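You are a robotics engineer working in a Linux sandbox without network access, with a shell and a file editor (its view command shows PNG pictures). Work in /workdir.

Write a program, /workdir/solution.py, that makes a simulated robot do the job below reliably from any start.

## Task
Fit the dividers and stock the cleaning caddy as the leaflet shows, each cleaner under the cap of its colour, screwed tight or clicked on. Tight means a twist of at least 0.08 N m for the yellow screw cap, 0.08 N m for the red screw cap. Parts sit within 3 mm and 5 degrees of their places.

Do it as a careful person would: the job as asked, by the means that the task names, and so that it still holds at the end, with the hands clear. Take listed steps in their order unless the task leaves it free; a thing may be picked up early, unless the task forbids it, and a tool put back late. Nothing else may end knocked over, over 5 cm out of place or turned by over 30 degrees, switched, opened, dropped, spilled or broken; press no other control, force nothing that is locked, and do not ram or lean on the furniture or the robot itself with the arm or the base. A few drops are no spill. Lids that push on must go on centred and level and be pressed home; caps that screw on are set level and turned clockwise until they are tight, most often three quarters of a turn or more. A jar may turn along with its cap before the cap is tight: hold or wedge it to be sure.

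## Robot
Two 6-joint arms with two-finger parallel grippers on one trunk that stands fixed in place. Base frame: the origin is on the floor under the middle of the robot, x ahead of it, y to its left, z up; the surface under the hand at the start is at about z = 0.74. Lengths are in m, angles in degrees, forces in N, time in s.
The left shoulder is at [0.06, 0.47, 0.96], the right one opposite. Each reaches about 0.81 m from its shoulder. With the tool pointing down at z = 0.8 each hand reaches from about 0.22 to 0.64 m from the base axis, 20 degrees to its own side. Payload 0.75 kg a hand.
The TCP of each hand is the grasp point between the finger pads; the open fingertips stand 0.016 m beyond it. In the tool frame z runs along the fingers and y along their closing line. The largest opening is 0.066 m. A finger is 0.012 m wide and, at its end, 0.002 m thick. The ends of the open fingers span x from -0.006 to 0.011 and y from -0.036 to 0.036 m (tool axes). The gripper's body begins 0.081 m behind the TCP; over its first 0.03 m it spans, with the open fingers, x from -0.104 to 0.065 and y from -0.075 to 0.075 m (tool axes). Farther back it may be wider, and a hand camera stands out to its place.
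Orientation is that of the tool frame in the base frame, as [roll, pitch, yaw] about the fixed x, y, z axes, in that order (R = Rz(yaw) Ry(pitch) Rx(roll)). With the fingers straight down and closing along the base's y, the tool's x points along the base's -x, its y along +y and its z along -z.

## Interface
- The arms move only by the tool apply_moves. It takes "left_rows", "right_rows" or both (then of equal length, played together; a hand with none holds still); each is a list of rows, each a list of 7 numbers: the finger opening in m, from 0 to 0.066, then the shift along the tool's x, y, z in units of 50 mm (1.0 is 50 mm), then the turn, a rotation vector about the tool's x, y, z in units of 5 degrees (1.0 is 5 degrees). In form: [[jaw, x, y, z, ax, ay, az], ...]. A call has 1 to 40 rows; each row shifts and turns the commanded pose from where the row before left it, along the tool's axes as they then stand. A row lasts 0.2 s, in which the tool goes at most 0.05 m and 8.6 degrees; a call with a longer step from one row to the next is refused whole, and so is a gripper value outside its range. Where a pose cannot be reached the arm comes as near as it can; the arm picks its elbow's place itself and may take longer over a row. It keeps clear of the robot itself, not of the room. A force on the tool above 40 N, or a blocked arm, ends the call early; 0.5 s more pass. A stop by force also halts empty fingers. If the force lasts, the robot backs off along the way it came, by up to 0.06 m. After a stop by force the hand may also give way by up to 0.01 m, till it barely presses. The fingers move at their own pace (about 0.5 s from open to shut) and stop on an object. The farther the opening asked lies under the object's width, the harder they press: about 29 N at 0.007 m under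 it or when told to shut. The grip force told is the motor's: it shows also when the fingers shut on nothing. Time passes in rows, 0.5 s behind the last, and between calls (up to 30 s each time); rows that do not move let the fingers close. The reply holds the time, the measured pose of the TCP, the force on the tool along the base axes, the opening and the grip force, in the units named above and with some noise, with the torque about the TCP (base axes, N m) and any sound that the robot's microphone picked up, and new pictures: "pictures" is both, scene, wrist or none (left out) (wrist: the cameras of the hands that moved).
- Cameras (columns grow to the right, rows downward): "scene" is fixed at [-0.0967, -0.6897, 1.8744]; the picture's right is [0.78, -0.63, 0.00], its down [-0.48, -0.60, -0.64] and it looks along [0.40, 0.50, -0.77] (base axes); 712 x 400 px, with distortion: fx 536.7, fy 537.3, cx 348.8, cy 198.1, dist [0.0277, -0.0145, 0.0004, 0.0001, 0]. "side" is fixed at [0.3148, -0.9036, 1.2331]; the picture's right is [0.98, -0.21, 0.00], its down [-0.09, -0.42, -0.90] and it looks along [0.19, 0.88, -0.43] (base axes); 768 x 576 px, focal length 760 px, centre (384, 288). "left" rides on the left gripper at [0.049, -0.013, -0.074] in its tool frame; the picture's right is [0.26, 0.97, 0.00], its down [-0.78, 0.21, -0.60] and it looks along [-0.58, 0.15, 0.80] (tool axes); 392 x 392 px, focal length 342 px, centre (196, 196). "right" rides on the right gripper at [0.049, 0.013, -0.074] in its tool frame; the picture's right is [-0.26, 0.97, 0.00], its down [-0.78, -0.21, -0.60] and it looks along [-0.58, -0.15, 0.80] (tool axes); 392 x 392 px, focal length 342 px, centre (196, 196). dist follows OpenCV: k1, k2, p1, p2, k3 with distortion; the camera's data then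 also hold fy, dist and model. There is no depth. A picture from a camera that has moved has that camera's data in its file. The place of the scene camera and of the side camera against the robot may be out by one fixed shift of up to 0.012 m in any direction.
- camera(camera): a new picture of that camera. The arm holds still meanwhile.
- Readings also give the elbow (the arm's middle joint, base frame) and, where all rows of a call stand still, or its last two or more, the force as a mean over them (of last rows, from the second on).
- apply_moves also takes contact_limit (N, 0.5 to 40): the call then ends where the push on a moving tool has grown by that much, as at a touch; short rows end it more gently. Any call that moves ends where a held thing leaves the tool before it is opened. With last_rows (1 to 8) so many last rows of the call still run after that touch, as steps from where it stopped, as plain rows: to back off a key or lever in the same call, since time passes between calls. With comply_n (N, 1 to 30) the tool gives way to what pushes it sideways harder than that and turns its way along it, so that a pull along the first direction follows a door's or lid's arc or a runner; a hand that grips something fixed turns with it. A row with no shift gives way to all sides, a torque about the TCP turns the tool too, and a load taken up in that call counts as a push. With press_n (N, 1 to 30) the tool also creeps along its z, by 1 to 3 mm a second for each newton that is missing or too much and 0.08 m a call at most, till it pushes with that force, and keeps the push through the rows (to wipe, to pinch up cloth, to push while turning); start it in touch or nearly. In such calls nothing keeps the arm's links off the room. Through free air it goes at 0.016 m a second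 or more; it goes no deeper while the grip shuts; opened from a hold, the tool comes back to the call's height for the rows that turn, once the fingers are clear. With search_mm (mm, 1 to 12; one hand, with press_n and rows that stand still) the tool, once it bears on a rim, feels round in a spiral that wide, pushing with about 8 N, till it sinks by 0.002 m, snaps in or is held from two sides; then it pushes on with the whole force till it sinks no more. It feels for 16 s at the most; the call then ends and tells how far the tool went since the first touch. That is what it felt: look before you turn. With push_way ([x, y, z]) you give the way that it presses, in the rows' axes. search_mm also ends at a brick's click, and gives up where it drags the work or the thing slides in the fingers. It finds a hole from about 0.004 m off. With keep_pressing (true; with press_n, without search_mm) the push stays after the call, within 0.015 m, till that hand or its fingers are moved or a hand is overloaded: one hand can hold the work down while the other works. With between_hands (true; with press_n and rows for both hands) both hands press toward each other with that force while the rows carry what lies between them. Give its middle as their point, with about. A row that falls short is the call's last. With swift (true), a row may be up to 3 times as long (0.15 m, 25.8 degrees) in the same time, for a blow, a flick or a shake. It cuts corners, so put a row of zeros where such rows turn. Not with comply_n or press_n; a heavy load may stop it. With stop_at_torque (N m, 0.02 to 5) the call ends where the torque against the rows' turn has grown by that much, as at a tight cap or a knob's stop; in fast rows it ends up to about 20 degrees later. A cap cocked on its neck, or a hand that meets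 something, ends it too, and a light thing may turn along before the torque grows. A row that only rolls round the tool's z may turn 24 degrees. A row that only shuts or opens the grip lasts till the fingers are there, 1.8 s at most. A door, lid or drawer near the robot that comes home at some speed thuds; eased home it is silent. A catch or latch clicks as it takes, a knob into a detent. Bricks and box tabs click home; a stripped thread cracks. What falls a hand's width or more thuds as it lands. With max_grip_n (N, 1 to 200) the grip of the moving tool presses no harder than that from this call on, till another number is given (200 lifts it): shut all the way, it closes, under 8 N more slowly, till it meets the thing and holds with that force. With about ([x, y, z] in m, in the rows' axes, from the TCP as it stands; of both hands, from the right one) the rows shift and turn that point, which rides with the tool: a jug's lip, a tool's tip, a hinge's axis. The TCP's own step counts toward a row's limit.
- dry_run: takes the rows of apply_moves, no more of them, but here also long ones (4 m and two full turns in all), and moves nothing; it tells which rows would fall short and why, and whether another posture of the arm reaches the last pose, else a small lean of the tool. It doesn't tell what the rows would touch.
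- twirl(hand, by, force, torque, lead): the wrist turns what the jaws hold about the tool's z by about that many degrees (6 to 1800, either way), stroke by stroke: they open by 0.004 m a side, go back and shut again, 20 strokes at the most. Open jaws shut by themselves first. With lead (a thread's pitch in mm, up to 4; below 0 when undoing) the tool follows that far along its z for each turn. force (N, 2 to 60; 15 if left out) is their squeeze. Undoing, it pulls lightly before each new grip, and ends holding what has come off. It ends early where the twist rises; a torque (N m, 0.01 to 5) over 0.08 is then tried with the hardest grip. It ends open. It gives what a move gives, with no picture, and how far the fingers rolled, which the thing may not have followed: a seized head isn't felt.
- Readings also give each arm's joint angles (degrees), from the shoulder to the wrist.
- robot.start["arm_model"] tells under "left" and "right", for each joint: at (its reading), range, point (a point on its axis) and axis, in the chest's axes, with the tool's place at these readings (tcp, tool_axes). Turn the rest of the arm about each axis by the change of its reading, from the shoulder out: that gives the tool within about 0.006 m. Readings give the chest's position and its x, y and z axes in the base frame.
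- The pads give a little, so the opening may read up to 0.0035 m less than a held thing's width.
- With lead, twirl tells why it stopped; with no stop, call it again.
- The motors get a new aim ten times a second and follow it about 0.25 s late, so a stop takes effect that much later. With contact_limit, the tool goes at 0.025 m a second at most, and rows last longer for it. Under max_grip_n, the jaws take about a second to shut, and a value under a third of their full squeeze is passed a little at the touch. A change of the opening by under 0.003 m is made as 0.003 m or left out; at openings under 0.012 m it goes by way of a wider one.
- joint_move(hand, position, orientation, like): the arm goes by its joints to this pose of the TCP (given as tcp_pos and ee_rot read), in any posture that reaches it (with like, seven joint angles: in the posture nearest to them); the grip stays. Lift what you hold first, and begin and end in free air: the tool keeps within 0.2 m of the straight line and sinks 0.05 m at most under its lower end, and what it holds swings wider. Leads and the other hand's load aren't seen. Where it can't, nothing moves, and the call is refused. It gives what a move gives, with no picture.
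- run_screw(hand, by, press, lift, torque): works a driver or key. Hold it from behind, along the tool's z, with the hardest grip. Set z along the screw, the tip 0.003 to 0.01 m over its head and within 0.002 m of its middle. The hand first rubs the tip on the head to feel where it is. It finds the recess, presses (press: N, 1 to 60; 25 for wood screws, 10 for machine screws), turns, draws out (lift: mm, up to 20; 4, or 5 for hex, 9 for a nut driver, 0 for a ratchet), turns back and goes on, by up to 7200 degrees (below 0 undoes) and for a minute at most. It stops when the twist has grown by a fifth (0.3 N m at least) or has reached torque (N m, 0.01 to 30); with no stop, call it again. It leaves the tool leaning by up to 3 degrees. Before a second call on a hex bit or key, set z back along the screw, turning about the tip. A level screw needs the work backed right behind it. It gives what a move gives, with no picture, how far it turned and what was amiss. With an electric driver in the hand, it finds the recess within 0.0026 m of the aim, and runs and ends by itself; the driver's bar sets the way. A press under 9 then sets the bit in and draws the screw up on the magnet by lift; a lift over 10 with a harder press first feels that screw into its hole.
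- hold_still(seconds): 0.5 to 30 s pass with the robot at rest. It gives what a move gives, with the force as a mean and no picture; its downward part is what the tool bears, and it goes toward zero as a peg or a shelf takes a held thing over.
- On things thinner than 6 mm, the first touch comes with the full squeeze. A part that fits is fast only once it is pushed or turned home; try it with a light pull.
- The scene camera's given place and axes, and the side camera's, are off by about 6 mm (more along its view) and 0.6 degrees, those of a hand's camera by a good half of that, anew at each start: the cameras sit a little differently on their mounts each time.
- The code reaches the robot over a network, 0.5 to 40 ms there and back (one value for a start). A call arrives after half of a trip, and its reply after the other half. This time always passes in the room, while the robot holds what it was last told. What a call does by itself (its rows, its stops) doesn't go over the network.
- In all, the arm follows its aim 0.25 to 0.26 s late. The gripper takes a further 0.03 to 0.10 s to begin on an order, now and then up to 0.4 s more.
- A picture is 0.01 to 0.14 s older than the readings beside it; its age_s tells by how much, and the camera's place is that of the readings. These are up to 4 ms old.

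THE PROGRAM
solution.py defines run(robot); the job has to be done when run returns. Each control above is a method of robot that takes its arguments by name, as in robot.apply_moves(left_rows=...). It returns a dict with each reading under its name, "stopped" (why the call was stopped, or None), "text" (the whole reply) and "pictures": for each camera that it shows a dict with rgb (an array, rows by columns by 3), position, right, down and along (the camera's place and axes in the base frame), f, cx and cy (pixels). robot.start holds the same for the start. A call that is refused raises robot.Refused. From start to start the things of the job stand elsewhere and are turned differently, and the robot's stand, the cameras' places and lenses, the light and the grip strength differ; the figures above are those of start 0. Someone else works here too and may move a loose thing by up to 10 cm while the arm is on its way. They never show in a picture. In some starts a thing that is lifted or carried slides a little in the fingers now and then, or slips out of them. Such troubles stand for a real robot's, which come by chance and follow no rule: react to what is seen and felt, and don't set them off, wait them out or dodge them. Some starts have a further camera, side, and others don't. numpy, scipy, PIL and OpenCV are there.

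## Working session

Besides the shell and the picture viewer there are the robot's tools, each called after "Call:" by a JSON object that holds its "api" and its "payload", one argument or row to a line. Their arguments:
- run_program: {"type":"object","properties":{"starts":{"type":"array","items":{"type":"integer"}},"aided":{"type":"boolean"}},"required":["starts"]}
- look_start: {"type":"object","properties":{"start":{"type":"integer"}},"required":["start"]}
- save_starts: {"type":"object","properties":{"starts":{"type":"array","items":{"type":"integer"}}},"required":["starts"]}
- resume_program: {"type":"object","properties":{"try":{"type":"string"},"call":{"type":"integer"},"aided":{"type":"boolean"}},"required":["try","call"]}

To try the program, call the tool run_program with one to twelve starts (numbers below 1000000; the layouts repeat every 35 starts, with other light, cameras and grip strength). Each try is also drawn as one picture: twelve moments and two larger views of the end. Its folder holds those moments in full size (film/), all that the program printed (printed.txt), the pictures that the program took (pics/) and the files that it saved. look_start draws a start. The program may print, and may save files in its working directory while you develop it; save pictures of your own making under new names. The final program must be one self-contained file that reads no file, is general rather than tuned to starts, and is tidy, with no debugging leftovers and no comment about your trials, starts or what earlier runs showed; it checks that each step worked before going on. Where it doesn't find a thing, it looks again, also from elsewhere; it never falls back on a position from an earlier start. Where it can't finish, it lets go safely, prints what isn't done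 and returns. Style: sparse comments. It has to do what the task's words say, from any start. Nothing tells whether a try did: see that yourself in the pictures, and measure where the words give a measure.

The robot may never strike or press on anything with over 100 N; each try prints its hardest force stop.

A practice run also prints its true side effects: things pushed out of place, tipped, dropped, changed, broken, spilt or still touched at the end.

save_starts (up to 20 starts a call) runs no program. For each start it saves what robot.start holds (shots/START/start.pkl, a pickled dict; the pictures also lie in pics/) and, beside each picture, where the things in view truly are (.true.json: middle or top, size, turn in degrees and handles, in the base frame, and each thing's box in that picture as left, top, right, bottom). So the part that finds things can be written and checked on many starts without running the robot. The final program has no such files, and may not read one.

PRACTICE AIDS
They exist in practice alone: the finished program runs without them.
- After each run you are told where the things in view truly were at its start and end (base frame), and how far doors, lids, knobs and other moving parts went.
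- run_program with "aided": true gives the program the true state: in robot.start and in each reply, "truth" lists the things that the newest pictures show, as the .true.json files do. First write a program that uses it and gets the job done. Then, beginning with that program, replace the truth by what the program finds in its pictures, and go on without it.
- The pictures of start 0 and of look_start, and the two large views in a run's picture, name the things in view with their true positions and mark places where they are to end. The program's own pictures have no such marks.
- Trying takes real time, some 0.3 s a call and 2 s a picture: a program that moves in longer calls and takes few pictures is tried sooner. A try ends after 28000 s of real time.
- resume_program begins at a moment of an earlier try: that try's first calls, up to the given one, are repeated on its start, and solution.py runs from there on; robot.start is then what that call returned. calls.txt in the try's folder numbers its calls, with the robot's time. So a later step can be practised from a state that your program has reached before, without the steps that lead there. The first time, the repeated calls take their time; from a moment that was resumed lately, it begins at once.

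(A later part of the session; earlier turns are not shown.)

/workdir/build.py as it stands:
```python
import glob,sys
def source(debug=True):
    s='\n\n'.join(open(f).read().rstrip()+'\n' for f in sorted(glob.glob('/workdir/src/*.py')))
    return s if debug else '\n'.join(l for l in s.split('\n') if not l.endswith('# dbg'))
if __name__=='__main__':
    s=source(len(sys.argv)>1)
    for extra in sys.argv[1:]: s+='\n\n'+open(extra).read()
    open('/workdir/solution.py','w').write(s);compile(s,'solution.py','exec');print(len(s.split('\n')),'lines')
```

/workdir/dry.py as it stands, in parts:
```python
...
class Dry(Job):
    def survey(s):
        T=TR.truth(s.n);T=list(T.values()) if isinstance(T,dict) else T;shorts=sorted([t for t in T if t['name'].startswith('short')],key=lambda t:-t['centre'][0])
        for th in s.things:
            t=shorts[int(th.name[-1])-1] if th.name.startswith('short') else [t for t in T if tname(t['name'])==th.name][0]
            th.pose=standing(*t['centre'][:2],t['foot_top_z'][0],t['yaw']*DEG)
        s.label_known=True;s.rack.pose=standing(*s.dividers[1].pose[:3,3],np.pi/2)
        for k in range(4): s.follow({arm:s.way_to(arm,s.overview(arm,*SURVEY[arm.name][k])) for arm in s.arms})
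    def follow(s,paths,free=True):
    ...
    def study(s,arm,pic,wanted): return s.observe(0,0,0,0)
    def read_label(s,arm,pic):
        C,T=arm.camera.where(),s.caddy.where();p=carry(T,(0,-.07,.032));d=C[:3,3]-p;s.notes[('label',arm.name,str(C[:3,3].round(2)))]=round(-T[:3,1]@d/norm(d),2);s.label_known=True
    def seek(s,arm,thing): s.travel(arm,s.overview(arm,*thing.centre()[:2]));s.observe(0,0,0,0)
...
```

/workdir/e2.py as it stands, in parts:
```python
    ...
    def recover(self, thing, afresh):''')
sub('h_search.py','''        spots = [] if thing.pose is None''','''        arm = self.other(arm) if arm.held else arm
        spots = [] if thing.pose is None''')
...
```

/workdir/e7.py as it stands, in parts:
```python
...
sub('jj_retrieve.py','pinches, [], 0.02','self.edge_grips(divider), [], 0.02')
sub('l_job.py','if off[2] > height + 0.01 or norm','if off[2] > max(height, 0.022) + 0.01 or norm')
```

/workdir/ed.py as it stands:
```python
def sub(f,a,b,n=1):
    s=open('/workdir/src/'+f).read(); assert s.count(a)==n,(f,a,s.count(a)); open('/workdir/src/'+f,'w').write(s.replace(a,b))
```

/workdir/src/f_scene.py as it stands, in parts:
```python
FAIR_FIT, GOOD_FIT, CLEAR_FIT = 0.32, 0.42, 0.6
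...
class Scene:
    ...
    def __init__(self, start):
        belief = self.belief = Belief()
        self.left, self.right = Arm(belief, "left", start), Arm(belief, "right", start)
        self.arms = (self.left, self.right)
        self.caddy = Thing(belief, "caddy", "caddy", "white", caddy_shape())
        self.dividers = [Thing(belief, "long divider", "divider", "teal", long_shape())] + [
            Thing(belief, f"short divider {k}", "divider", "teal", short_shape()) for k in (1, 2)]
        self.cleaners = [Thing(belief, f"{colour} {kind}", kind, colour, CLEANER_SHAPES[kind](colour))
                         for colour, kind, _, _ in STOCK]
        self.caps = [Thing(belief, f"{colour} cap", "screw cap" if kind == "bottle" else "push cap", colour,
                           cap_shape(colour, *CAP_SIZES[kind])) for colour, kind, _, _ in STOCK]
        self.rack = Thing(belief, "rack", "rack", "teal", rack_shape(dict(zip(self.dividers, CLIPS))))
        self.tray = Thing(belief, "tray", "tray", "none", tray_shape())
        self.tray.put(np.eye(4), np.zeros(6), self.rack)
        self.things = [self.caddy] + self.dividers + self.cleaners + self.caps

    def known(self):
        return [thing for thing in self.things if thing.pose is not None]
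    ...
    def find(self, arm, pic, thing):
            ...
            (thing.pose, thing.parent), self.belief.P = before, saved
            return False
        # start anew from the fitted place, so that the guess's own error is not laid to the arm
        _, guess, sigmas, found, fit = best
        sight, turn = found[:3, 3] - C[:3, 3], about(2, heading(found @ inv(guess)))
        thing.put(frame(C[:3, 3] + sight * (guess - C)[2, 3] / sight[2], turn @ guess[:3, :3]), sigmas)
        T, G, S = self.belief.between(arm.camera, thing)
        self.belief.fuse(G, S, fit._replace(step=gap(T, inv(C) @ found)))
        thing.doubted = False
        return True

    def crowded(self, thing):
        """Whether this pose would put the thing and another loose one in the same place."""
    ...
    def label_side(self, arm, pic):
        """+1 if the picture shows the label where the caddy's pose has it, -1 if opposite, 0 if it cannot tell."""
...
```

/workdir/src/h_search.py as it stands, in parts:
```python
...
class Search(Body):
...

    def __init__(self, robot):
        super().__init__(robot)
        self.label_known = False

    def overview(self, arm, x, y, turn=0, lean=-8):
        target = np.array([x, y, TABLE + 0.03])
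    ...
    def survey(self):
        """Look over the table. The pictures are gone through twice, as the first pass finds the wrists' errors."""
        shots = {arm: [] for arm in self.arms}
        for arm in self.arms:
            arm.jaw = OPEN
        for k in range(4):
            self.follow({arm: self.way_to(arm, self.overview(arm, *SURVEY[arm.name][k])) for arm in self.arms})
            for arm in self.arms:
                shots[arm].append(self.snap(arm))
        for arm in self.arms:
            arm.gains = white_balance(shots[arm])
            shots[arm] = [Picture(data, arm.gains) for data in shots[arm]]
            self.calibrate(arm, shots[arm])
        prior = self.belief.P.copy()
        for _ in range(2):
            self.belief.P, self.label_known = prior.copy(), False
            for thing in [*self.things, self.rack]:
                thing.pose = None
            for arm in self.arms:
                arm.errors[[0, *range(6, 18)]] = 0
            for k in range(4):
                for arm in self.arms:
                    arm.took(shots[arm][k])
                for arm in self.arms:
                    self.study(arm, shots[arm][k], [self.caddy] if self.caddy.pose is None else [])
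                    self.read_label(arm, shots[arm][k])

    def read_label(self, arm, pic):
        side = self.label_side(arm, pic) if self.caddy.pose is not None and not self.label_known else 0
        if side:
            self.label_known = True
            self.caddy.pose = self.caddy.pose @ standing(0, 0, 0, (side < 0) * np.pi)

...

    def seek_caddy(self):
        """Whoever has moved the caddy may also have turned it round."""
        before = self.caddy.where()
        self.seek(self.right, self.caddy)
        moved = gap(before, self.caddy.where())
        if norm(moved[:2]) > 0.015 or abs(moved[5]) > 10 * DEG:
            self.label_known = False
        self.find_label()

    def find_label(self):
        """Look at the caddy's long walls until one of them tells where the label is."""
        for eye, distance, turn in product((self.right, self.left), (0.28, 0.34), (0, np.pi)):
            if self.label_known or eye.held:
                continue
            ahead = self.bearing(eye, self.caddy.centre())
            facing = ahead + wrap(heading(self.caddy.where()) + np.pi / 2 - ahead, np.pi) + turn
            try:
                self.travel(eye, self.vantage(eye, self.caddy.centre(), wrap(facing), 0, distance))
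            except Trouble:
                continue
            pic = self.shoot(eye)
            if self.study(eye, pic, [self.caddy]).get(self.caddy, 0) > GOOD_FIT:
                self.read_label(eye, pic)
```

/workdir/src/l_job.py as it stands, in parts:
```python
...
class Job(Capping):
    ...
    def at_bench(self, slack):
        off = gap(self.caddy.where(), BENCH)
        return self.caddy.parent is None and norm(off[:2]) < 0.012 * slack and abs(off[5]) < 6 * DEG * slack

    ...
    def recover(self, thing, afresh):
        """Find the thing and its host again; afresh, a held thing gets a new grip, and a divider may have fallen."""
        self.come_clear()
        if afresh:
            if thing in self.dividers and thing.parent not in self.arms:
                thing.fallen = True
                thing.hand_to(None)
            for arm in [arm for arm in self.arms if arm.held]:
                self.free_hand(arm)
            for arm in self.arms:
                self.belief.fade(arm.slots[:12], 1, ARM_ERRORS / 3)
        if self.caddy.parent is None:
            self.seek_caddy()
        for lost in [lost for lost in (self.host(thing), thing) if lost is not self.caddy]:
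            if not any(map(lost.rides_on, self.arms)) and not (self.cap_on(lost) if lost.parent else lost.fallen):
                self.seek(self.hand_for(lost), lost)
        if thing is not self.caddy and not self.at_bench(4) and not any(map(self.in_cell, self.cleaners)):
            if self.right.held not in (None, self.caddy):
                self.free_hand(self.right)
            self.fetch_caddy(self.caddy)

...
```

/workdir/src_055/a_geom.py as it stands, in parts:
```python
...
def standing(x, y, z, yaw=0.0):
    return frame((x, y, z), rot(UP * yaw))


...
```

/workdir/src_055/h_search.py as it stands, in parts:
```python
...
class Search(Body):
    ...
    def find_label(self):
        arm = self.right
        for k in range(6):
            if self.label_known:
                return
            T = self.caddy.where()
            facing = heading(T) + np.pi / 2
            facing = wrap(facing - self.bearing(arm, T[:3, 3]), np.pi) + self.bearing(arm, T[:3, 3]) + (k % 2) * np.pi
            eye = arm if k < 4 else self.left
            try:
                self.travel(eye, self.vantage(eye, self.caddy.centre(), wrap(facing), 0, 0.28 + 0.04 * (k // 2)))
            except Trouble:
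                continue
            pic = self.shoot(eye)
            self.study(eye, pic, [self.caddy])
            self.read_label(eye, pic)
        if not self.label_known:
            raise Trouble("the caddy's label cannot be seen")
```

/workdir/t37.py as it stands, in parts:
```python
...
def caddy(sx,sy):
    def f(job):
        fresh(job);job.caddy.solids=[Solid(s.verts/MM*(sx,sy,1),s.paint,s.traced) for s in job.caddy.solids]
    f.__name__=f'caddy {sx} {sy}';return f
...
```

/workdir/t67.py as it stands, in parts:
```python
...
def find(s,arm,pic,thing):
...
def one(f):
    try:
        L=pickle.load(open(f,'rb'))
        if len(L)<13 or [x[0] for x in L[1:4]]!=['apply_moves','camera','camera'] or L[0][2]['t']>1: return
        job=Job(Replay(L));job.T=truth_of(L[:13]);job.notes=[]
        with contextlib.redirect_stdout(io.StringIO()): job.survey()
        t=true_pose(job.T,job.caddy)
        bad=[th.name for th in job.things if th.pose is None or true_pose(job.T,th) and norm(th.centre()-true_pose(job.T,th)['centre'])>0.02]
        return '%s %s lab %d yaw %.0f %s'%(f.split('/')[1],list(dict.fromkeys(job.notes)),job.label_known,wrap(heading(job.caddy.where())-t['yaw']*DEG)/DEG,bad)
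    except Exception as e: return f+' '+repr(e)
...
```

```bash
cd /workdir && python3 - <<'E'
from ed import sub
sub('h_search.py','''    def __init__(self, robot):
        super().__init__(robot)
        self.label_known = False

''','')
sub('f_scene.py','''        self.things = [self.caddy] + self.dividers + self.cleaners + self.caps
''','''        self.things = [self.caddy] + self.dividers + self.cleaners + self.caps
        self.label_known = False
''')
sub('f_scene.py','''        thing.doubted = False
        return True
''','''        thing.doubted = False
        self.label_known &= thing is not self.caddy
        return True
''')
sub('h_search.py','''            self.belief.P, self.label_known = prior.copy(), False
''','''            self.belief.P = prior.copy()
''')
sub('h_search.py','''                    self.study(arm, shots[arm][k], [self.caddy] if self.caddy.pose is None else [])
                    self.read_label(arm, shots[arm][k])
''','''                    pic = shots[arm][k]
                    shares = self.study(arm, pic, [])
                    if self.caddy.pose is None or shares.get(self.caddy, 1) < GOOD_FIT:
                        shares[self.caddy] = float(self.find(arm, pic, self.caddy))
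                    self.read_label(arm, pic, shares)
''')
sub('h_search.py','''    def read_label(self, arm, pic):
        side = self.label_side(arm, pic) if self.caddy.pose is not None and not self.label_known else 0
''','''    def read_label(self, arm, pic, shares):
        side = self.label_side(arm, pic) if shares.get(self.caddy, 0) > GOOD_FIT and not self.label_known else 0
''')
s=open('src/h_search.py').read()
i,j=s.index('    def seek_caddy'),s.index('    def find_label')
open('src/h_search.py','w').write(s[:i]+s[j:])
sub('h_search.py','''            if self.study(eye, pic, [self.caddy]).get(self.caddy, 0) > GOOD_FIT:
                self.read_label(eye, pic)
''','''            self.read_label(eye, pic, self.study(eye, pic, [self.caddy]))
''')
sub('l_job.py','''            self.seek_caddy()
''','''            self.seek(self.right, self.caddy)
            self.find_label()
''')
s=open('dry.py').read().replace("def read_label(s,arm,pic)","def read_label(s,arm,pic,sh)");open('dry.py','w').write(s)
E
sed -i 's/Pool(4)/Pool(2)/' t67.py; timeout 570 python3 t67.py | sed -e "s/shown.\{15\}//g" | awk '{ if ($0 ~ /6016|6019/ || $0 !~ /\[\]$/ || $0 ~ /lab 1 yaw -?1[0-9]/ || gsub(/share/,"share")>2) print; else n++; if ($0 ~ /lab 0/) u++ } END {print n, "fine;", u, "label unknown"}'
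```

```text
041_start4003 ['l share 0.62 n 117  merit 0.62 err 18/-2', 'l share 0.63 n 118  merit 0.63 err 5/-0'] lab 1 yaw -1 ['yellow cap']
043_start4006 ['r share 0.98 n 164  merit 0.98 err 4/-0', 'r share 0.98 n 165  merit 0.98 err 8/-1'] lab 1 yaw -0 ['yellow bottle']
050_start4056 ['r share 0.89 n 192  merit 0.89 err 7/-0', 'r share 0.89 n 193  merit 0.89 err 8/-0'] lab 0 yaw 180 ['yellow cap']
057_start6016 ['l share 0.44 n 114  merit 0.44 err 55/89', 'r share 0.99 n 169  merit 0.99 err 7/-0', 'l share 0.45 n 112  merit 0.45 err 55/89', 'r share 0.99 n 166  merit 0.99 err 15/-1'] lab 0 yaw -0 []
057_start6019 ['l share 0.55 n 106  merit 0.55 err 54/-90', 'r share 0.95 n 182  merit 0.95 err 5/0'] lab 0 yaw 180 []
49 fine; 15 label unknown
```

```bash
cd /workdir && sed -i 's/bad=\[th.name for th/bad=[(th.name,th.pose is None or (th.centre()-true_pose(job.T,th)["centre"])\/MM) for th/' t67.py && python3 t67.py 4003 4006 4056 | cut -c1-20,150-; sed -n 1,60p src/l_job.py; cat src/k_caps.py
```

```text
041_start4003 ['l shaw -1 [('yellow cap', True)]
043_start4006 ['r shw -0 [('yellow bottle', True)]
050_start4056 ['r shw 180 [('yellow cap', True)]
BENCH = standing(0.3, 0.03, TABLE, -np.pi / 2)
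ATTEMPTS = 9


class Job(Capping):
    """The leaflet's steps, each checked and tried again if need be."""

    tray_place = None

    def hand_for(self, thing):
        return self.left if thing in self.caps + self.dividers else self.right

    def at_bench(self, slack):
        off = gap(self.caddy.where(), BENCH)
        return self.caddy.parent is None and norm(off[:2]) < 0.012 * slack and abs(off[5]) < 6 * DEG * slack

    def fetch_caddy(self, caddy):
        """Bring the caddy to where both hands reach it upright, its label to the front."""
        arm, eye = self.right, self.left
        for _ in range(4):
            if arm.held is None:
                self.find_label()
                if self.at_bench(1) and self.label_known:
                    return
                turn = wrap(heading(BENCH) - heading(caddy.where()))
                places = [(200 * f, standing(*BENCH[:3, 3] + (0.05 * f, -0.1 * f, 0), heading(BENCH) - f * turn))
                          for f in (0, 0.3, 0.6, 1)]
                grip, caddy.seat = self.choose(arm, caddy, places, 0.03, 0.03)
                self.travel(eye, self.home(eye))
                self.pick(arm, caddy, grip, 0.03)
            place, routes = caddy.seat, []
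            for x, y, lift in product((0.34, 0.38, 0.3), (-0.04, -0.09, 0.02), (0.03, 0.05)):
                vias = [standing(x, y, TABLE + lift, heading(T)) for T in (caddy.where(), place)]
                path = self.route(arm, [self.holding(arm, T) for T in vias + [raised(place, lift)]], STEADY)
                if path:
                    routes.append((min(0.01, *(self.clearance(arm, arm.reached(q)) for q in path)), path))
            if not routes:
                raise Trouble("the caddy has no way to go")
            print('   caddy room',max(r[0] for r in routes))  # dbg
            self.follow({arm: max(routes, key=lambda route: route[0])[1]})
            if eye.held is None:
                self.post(arm, caddy, caddy.centre(), [self.holding(arm, place), arm.where()])
            self.look(eye, [caddy])
            self.move(arm, self.holding(arm, raised(place, 0.008)), pace=SLOW)
            self.look(eye, [caddy])
            self.move(arm, self.holding(arm, place), pace=0.005, free=False)
            self.let_go(arm, None)
            self.stand(caddy, TABLE, spread(3, 0.2, 0.1, 2))
            self.watch(caddy)
            self.label_known &= not self.at_bench(1)  # it is read once more before the stocking
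        raise Trouble("the caddy is not at the work place with its label to the front")

    def bring_in_reach(self, divider):
        """Draw the tray nearer if a slanted grip would jam a divider in its clips; slide it back for the last."""
        arm, last = self.left, self.dividers[2]
        upright = [grip.tool for grip in self.grips(arm, divider) if abs(grip.tool[2, 1]) < 10 * DEG]
        for _ in range(3):
            T, beyond = divider.where(), 0
            away = T[:3, 1] * (1, 1, 0) * np.sign((T[:3, 3] - arm.shoulder) @ T[:3, 1])
            while beyond < 0.1 and all(arm.joints(frame(-beyond * away) @ T @ G, 3 * DEG) is None for G in upright):
STROKE = 100 * DEG
TWIST = 0.15
PUSHES = (14, 19, 22, 25)
PULL = 0.025


class Capping(Righting):
    """Screwing and clicking caps on, with the left hand."""

    def sweep(self, cap, centre):
        """The tool's poses through that stroke about a screw cap which leaves the open fingers the most room."""
        options = []
        for yaw in np.radians(np.arange(-180, 180, 10)):
            poses = [frame(centre, pointing(yaw - turn)) for turn in np.linspace(0, STROKE, 7)]
            joints = [self.left.joints(T, 3 * DEG) for T in poses]
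            if all(q is not None for q in joints) and np.abs(np.diff(joints, axis=0)).max() < 1:
                room = min(self.room(carry(T, hand_skin(OPEN)), [cap, self.host(cap)]) for T in poses)
                options.append((min(room, 0.012) - 0.002 * abs(joints[3][5]), poses))
        if not options:
            raise Trouble(f"the {cap.name} is out of reach")
        return max(options, key=lambda option: option[0])[1]

    @staticmethod
    def held_square(cap):
        return tilt(cap.pose) < 4.5 * DEG and norm(inv(cap.pose)[:2, 3]) < 4 * MM

    def set_on(self, cap):
        """Lower a cap until it rests on its cleaner; returns whether the hand holds it ready for turning."""
        arm, cleaner, sweep = self.left, self.host(cap), ()
        rest, above = CAP_RESTS[cleaner.kind] - CAP_SEATS[cleaner.kind], cleaner.height - CAP_SEATS[cleaner.kind]
        self.take(arm, cap, above + 0.012, above + 0.018)
        if cap.kind == "screw cap" and self.held_square(cap):
            sweep = self.sweep(cap, self.over(arm, rest)[:3, 3])
            cap.seat = standing(*cap.seat[:3, 3], heading(inv(cleaner.where()) @ sweep[0] @ cap.pose))
        self.bring(arm, above + 0.018, sweep)
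        for _ in range(2):
            self.line_up(arm, above + 0.006, 1.3 * MM)
            self.move(arm, self.over(arm, rest - 0.002), pace=0.003, free=False)
            cleaner.loosen(spread(1, 0, 0.5, 1))
            cap.slide(0.3)
            self.watch(cap)
            off = self.off(cap, raised(cap.seat, rest))
            print('   set on',off/U); tr(self,cap.paint)  # dbg
            if norm(off[:2]) < 3 * MM and off[2] < 2.5 * MM and norm(off[3:5]) < 5 * DEG:
                return bool(sweep) and self.held_square(cap)
            self.move(arm, self.drawn_in(arm, raised(arm.where(), above + 0.01)), pace=SLOW, free=False)
            cleaner.loosen(spread(1, 0, 0.5, 1))
        raise Trouble(f"the {cap.name} does not sit level on the {cleaner.name}")

    def leave_on(self, cap, height):
        """The fingers have let go: the cap is taken to lie on its cleaner, which may have been shifted."""
        self.left.held = None
        cap.put(standing(0, 0, height), spread(0.7, 2.5, 1.5, 0), self.host(cap))
        self.host(cap).hand_to(self.caddy)
        self.stand(self.host(cap), CADDY_FLOOR, spread(3, 0.3, 0.2, 12 if cap.kind == "screw cap" else 1))
        self.caddy.loosen(spread(1, 0, 0, 0.5))

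    def sits(self, cap, height):
        """Whether a cap lies level on its cleaner, no higher than this; in doubt it is looked at from other sides."""
        for k in range(3):
            if k:
                cap.loosen(spread(1, 3, 2, 0))
                self.post(self.left, cap, cap.centre(), [self.left.where()])
            self.watch(cap)
            off = self.off(cap, standing(0, 0, height))
            print('   sits',off/U); tr(self,cap.paint)  # dbg
            if norm(off[:2]) < 3 * MM and off[2] < 3 * MM and norm(off[3:5]) < 5 * DEG:
                return True
        return False

    def lay_down(self, cap):
        rest = CAP_RESTS[self.host(cap).kind]
        self.let_go(self.left, self.host(cap), 0.035)
        self.leave_on(cap, rest)
        if not self.sits(cap, rest):
            raise Trouble(f"the {cap.name} lies askew")

    def fasten(self, cap):
        cap.put(standing(0, 0, CAP_SEATS[self.host(cap).kind]), spread(0.15, 0.4, 0.1, 0), self.host(cap))
        cap.fast = True

    def press_home(self, cap):
        cleaner = self.host(cap)
        if cap.parent is not cleaner or not self.sits(cap, CAP_RESTS[cleaner.kind]):
            self.heard = ""
            self.set_on(cap)
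            self.lay_down(cap)
        if "snap" not in self.heard:
            self.press(self.left, cap.top(), PUSHES, "snap")
            self.leave_on(cap, CAP_SEATS[cleaner.kind])
        if not self.sits(cap, CAP_SEATS[cleaner.kind]):
            raise Trouble(f"the {cap.name} does not go home")

    def try_pull(self, cap):
        """Lift a cap a little: it is on if its cleaner's paint still shows right under it."""
        arm, eye, cleaner = self.left, self.right, self.host(cap)
        self.take(arm, cleaner, PULL, PULL)
        for _ in range(3):
            self.post(arm, cap, cap.centre(), [arm.where()])
            pic = self.shoot(eye)
            self.observe(eye, pic, [self.caddy, cap], [cap])
            print('   pull',self.filled(eye.camera.where(), pic, cleaner, cleaner.where())); tr(self,cap.paint)  # dbg
            if self.filled(eye.camera.where(), pic, cleaner, cleaner.where())[1] > 0.7:
                return
        arm.held = cap
        cap.hand_to(arm)
        cleaner.put(inv(self.caddy.where()) @ cleaner.origin, spread(3, 0.3, 0.2, 1), self.caddy)
        raise Trouble(f"the {cap.name} has not clicked on")

    def click_on(self, cap):
        """A click between two calls goes unheard, so without one the cap is tried with a pull."""
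        if self.left.held is not self.host(cap):
            self.press_home(cap)
        if "snap" not in self.heard:
            self.try_pull(cap)
        self.fasten(cap)

    def straddle(self, cap):
        """Bring the open fingers down on both sides of a screw cap that lies on its bottle."""
        arm = self.left
        sweep, arm.jaw = self.sweep(cap, cap.top()), 2 * cap.half[0] + 0.016
        self.approach(arm, self.drawn_in(arm, raised(sweep[0], 0.03)), cap, cap.centre(), sweep)
        self.move(arm, sweep[0], pace=SLOW)
        self.settle(arm, sweep[0], within=2 * MM, tries=2)

    def screw_on(self, cap):
        """Turn the cap stroke by stroke; it is tight when the bottle, wedged in its cell, stops three in a row."""
        arm, bottle, stops = self.left, self.host(cap), 0
        if cap.parent is not bottle and not self.set_on(cap):
            self.lay_down(cap)
        if cap.parent is bottle:
            self.straddle(cap)
        start = raised(arm.where(), min(0, cap.top()[2] - arm.where()[2, 3]) - 0.002)
        self.leave_on(cap, CAP_SEATS["bottle"] + 0.002)
        for stroke in range(16):
            if stroke:
                arm.jaw = 2 * cap.half[0] + 0.014
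                self.move(arm, start, free=False)
            reply = self.call("twirl", hand=arm.name, by=STROKE / DEG, force=15, torque=TWIST, lead=3)
            arm.jaw, stopped = min(arm.width, OPEN), reply["stopped"] or ""
            self.take_aim(arm)
            if "nothing" in stopped:
                raise Trouble(f"the fingers have lost the {cap.name}")
            stops = stops + 1 if "torque asked" in stopped else 0
            if stops == 3:
                break
        self.move(arm, self.drawn_in(arm, raised(arm.where(), 0.04)), pace=0.015)
        self.jaws(arm, OPEN)
        ran_down = stops == 3 and stroke > 7
        if not self.sits(cap, (CAP_RESTS if ran_down else CAP_SEATS)["bottle"]):
            self.unscrew(cap)
            raise Trouble(f"the {cap.name} did not take the thread")
        if stops < 3:
            raise Trouble(f"the {cap.name} is not tight yet")
        self.fasten(cap)

    def unscrew(self, cap):
        arm = self.left
        self.straddle(cap)
        self.call("twirl", hand=arm.name, by=-900, force=20, lead=-3)
        if arm.width < 2 * cap.half[0] + 0.003:
            arm.jaw, arm.held, arm.gripped = 0, cap, arm.width
            cap.put(frame(PAD * UP + UP * 0.7 * cap.height, pointing(0)), spread(2, 3, 2, 0), arm)
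        else:
            arm.jaw = min(arm.width, OPEN)
        self.take_aim(arm)
```

```bash
cd /workdir && python3 - <<'E'
from ed import sub
sub('h_search.py','''        side = self.label_side(arm, pic) if shares.get(self.caddy, 0) > GOOD_FIT and not self.label_known else 0
        if side:
            self.label_known = True
            self.caddy.pose = self.caddy.pose @ standing(0, 0, 0, (side < 0) * np.pi)
''','''        side = self.label_side(arm, pic) if shares.get(self.caddy, 0) > GOOD_FIT else 0
        if side:
            self.label_known = True
            self.caddy.pose = self.caddy.pose @ standing(0, 0, 0, (side < 0) * np.pi)
        return side != 0
''')
sub('h_search.py','''        for eye, distance, turn in product((self.right, self.left), (0.28, 0.34), (0, np.pi)):
            if self.label_known or eye.held:
                continue
''','''        eyes = [arm for arm in (self.right, self.left) if arm.held is None]
        for eye, distance, turn in product(eyes, (0.28, 0.34), (0, np.pi)):
''')
sub('h_search.py','''            self.read_label(eye, pic, self.study(eye, pic, [self.caddy]))
''','''            if self.read_label(eye, pic, self.study(eye, pic, [self.caddy])):
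                return
''')
sub('l_job.py','''                self.find_label()
                if self.at_bench(1) and''','''                if self.at_bench(1) or not self.label_known:
                    self.find_label()
                if self.at_bench(1) and''')
sub('l_job.py','''            self.label_known &= not self.at_bench(1)  # it is read once more before the stocking
''','')
sub('l_job.py','''            self.find_label()
        for lost''','''            if not self.label_known:
                self.find_label()
        for lost''')
s=open('dry.py').read().replace("s.label_known=True\n    def seek","s.label_known=True;return True\n    def seek");open('dry.py','w').write(s)
E
sed -n 45,125p src/h_search.py; timeout 570 python3 t67.py | sed -e "s/shown.\{15\}//g" | awk '{ if ($0 ~ /6016|6019/ || $0 !~ /\[\]$/ || $0 ~ /lab 1 yaw -?1[0-9]/ || gsub(/share/,"share")>2) print; else n++; if ($0 ~ /lab 0/) u++ } END {print n, "fine;", u, "label unknown"}' | cut -c1-250
```

```text
            self.belief.fuse(*min(fits, key=lambda a: sum(norm((a[2].step - b[2].step)[:3]) for b in fits)))

    def survey(self):
        """Look over the table. The pictures are gone through twice, as the first pass finds the wrists' errors."""
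        shots = {arm: [] for arm in self.arms}
        for arm in self.arms:
            arm.jaw = OPEN
        for k in range(4):
            self.follow({arm: self.way_to(arm, self.overview(arm, *SURVEY[arm.name][k])) for arm in self.arms})
            for arm in self.arms:
                shots[arm].append(self.snap(arm))
        for arm in self.arms:
            arm.gains = white_balance(shots[arm])
            shots[arm] = [Picture(data, arm.gains) for data in shots[arm]]
            self.calibrate(arm, shots[arm])
        prior = self.belief.P.copy()
        for _ in range(2):
            self.belief.P = prior.copy()
            for thing in [*self.things, self.rack]:
                thing.pose = None
            for arm in self.arms:
                arm.errors[[0, *range(6, 18)]] = 0
            for k in range(4):
                for arm in self.arms:
                    arm.took(shots[arm][k])
                for arm in self.arms:
                    pic = shots[arm][k]
                    shares = self.study(arm, pic, [])
                    if self.caddy.pose is None or shares.get(self.caddy, 1) < GOOD_FIT:
                        shares[self.caddy] = float(self.find(arm, pic, self.caddy))
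                    self.read_label(arm, pic, shares)

    def read_label(self, arm, pic, shares):
        side = self.label_side(arm, pic) if shares.get(self.caddy, 0) > GOOD_FIT else 0
        if side:
            self.label_known = True
            self.caddy.pose = self.caddy.pose @ standing(0, 0, 0, (side < 0) * np.pi)
        return side != 0

    def seek(self, arm, thing):
        """Look for a thing around its last known place, then all over the table."""
        arm = self.other(arm) if arm.held else arm
        spots = [] if thing.pose is None else [(*thing.centre()[:2], turn) for turn in (0, 40, -40)]
        tries = [(arm, spot) for spot in spots + list(SURVEY[arm.name])]
        tries += [(each, (x, -y * each.side, turn)) for each in (arm, self.other(arm))
                  for x, y, turn in product((0.55, 0.33), (0.1, 0.28, 0.45), (-25, 25))]
        for each, spot in tries:
            if each.held:
                continue
            try:
                self.travel(each, self.overview(each, *spot))
            except Trouble:
                continue
            if self.study(each, self.shoot(each), [thing]).get(thing, 0) > GOOD_FIT:
                return
        raise Trouble(f"the {thing.name} cannot be found")

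    def find_label(self):
        """Look at the caddy's long walls until one of them tells where the label is."""
        eyes = [arm for arm in (self.right, self.left) if arm.held is None]
        for eye, distance, turn in product(eyes, (0.28, 0.34), (0, np.pi)):
            ahead = self.bearing(eye, self.caddy.centre())
            facing = ahead + wrap(heading(self.caddy.where()) + np.pi / 2 - ahead, np.pi) + turn
            try:
                self.travel(eye, self.vantage(eye, self.caddy.centre(), wrap(facing), 0, distance))
            except Trouble:
                continue
            pic = self.shoot(eye)
            if self.read_label(eye, pic, self.study(eye, pic, [self.caddy])):
                return
041_start4003 ['l share 0.62 n 117  merit 0.62 err 18/-2', 'l share 0.63 n 118  merit 0.63 err 5/-0'] lab 1 yaw -1 [('yellow cap', True)]
043_start4006 ['r share 0.98 n 164  merit 0.98 err 4/-0', 'r share 0.98 n 165  merit 0.98 err 8/-1'] lab 1 yaw -0 [('yellow bottle', True)]
050_start4056 ['r share 0.89 n 192  merit 0.89 err 7/-0', 'r share 0.89 n 193  merit 0.89 err 8/-0'] lab 0 yaw 180 [('yellow cap', True)]
057_start6016 ['l share 0.44 n 114  merit 0.44 err 55/89', 'r share 0.99 n 169  merit 0.99 err 7/-0', 'l share 0.45 n 112  merit 0.45 err 55/89', 'r share 0.99 n 166  merit 0.99 err 15/-1'] lab 0 yaw -0 []
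057_start6019 ['l share 0.55 n 106  merit 0.55 err 54/-90', 'r share 0.95 n 182  merit 0.95 err 5/0'] lab 0 yaw 180 []
49 fine; 15 label unknown
```

```bash
cd /workdir && python3 dry.py 0 27 && python3 build.py && python3 lint.py && cp solution.py final_058.py && rm -rf src_058 && cp -r src src_058
```

```text
0 [] rows 2507 shots 170 30s []
     label right [  0.14   0.07   1.00] 0.37
27 [] rows 2584 shots 167 31s []
     label right [  0.14   0.07   1.00] 0.37
2597 lines
undefined refusal 1088
undefined trouble 2536
```

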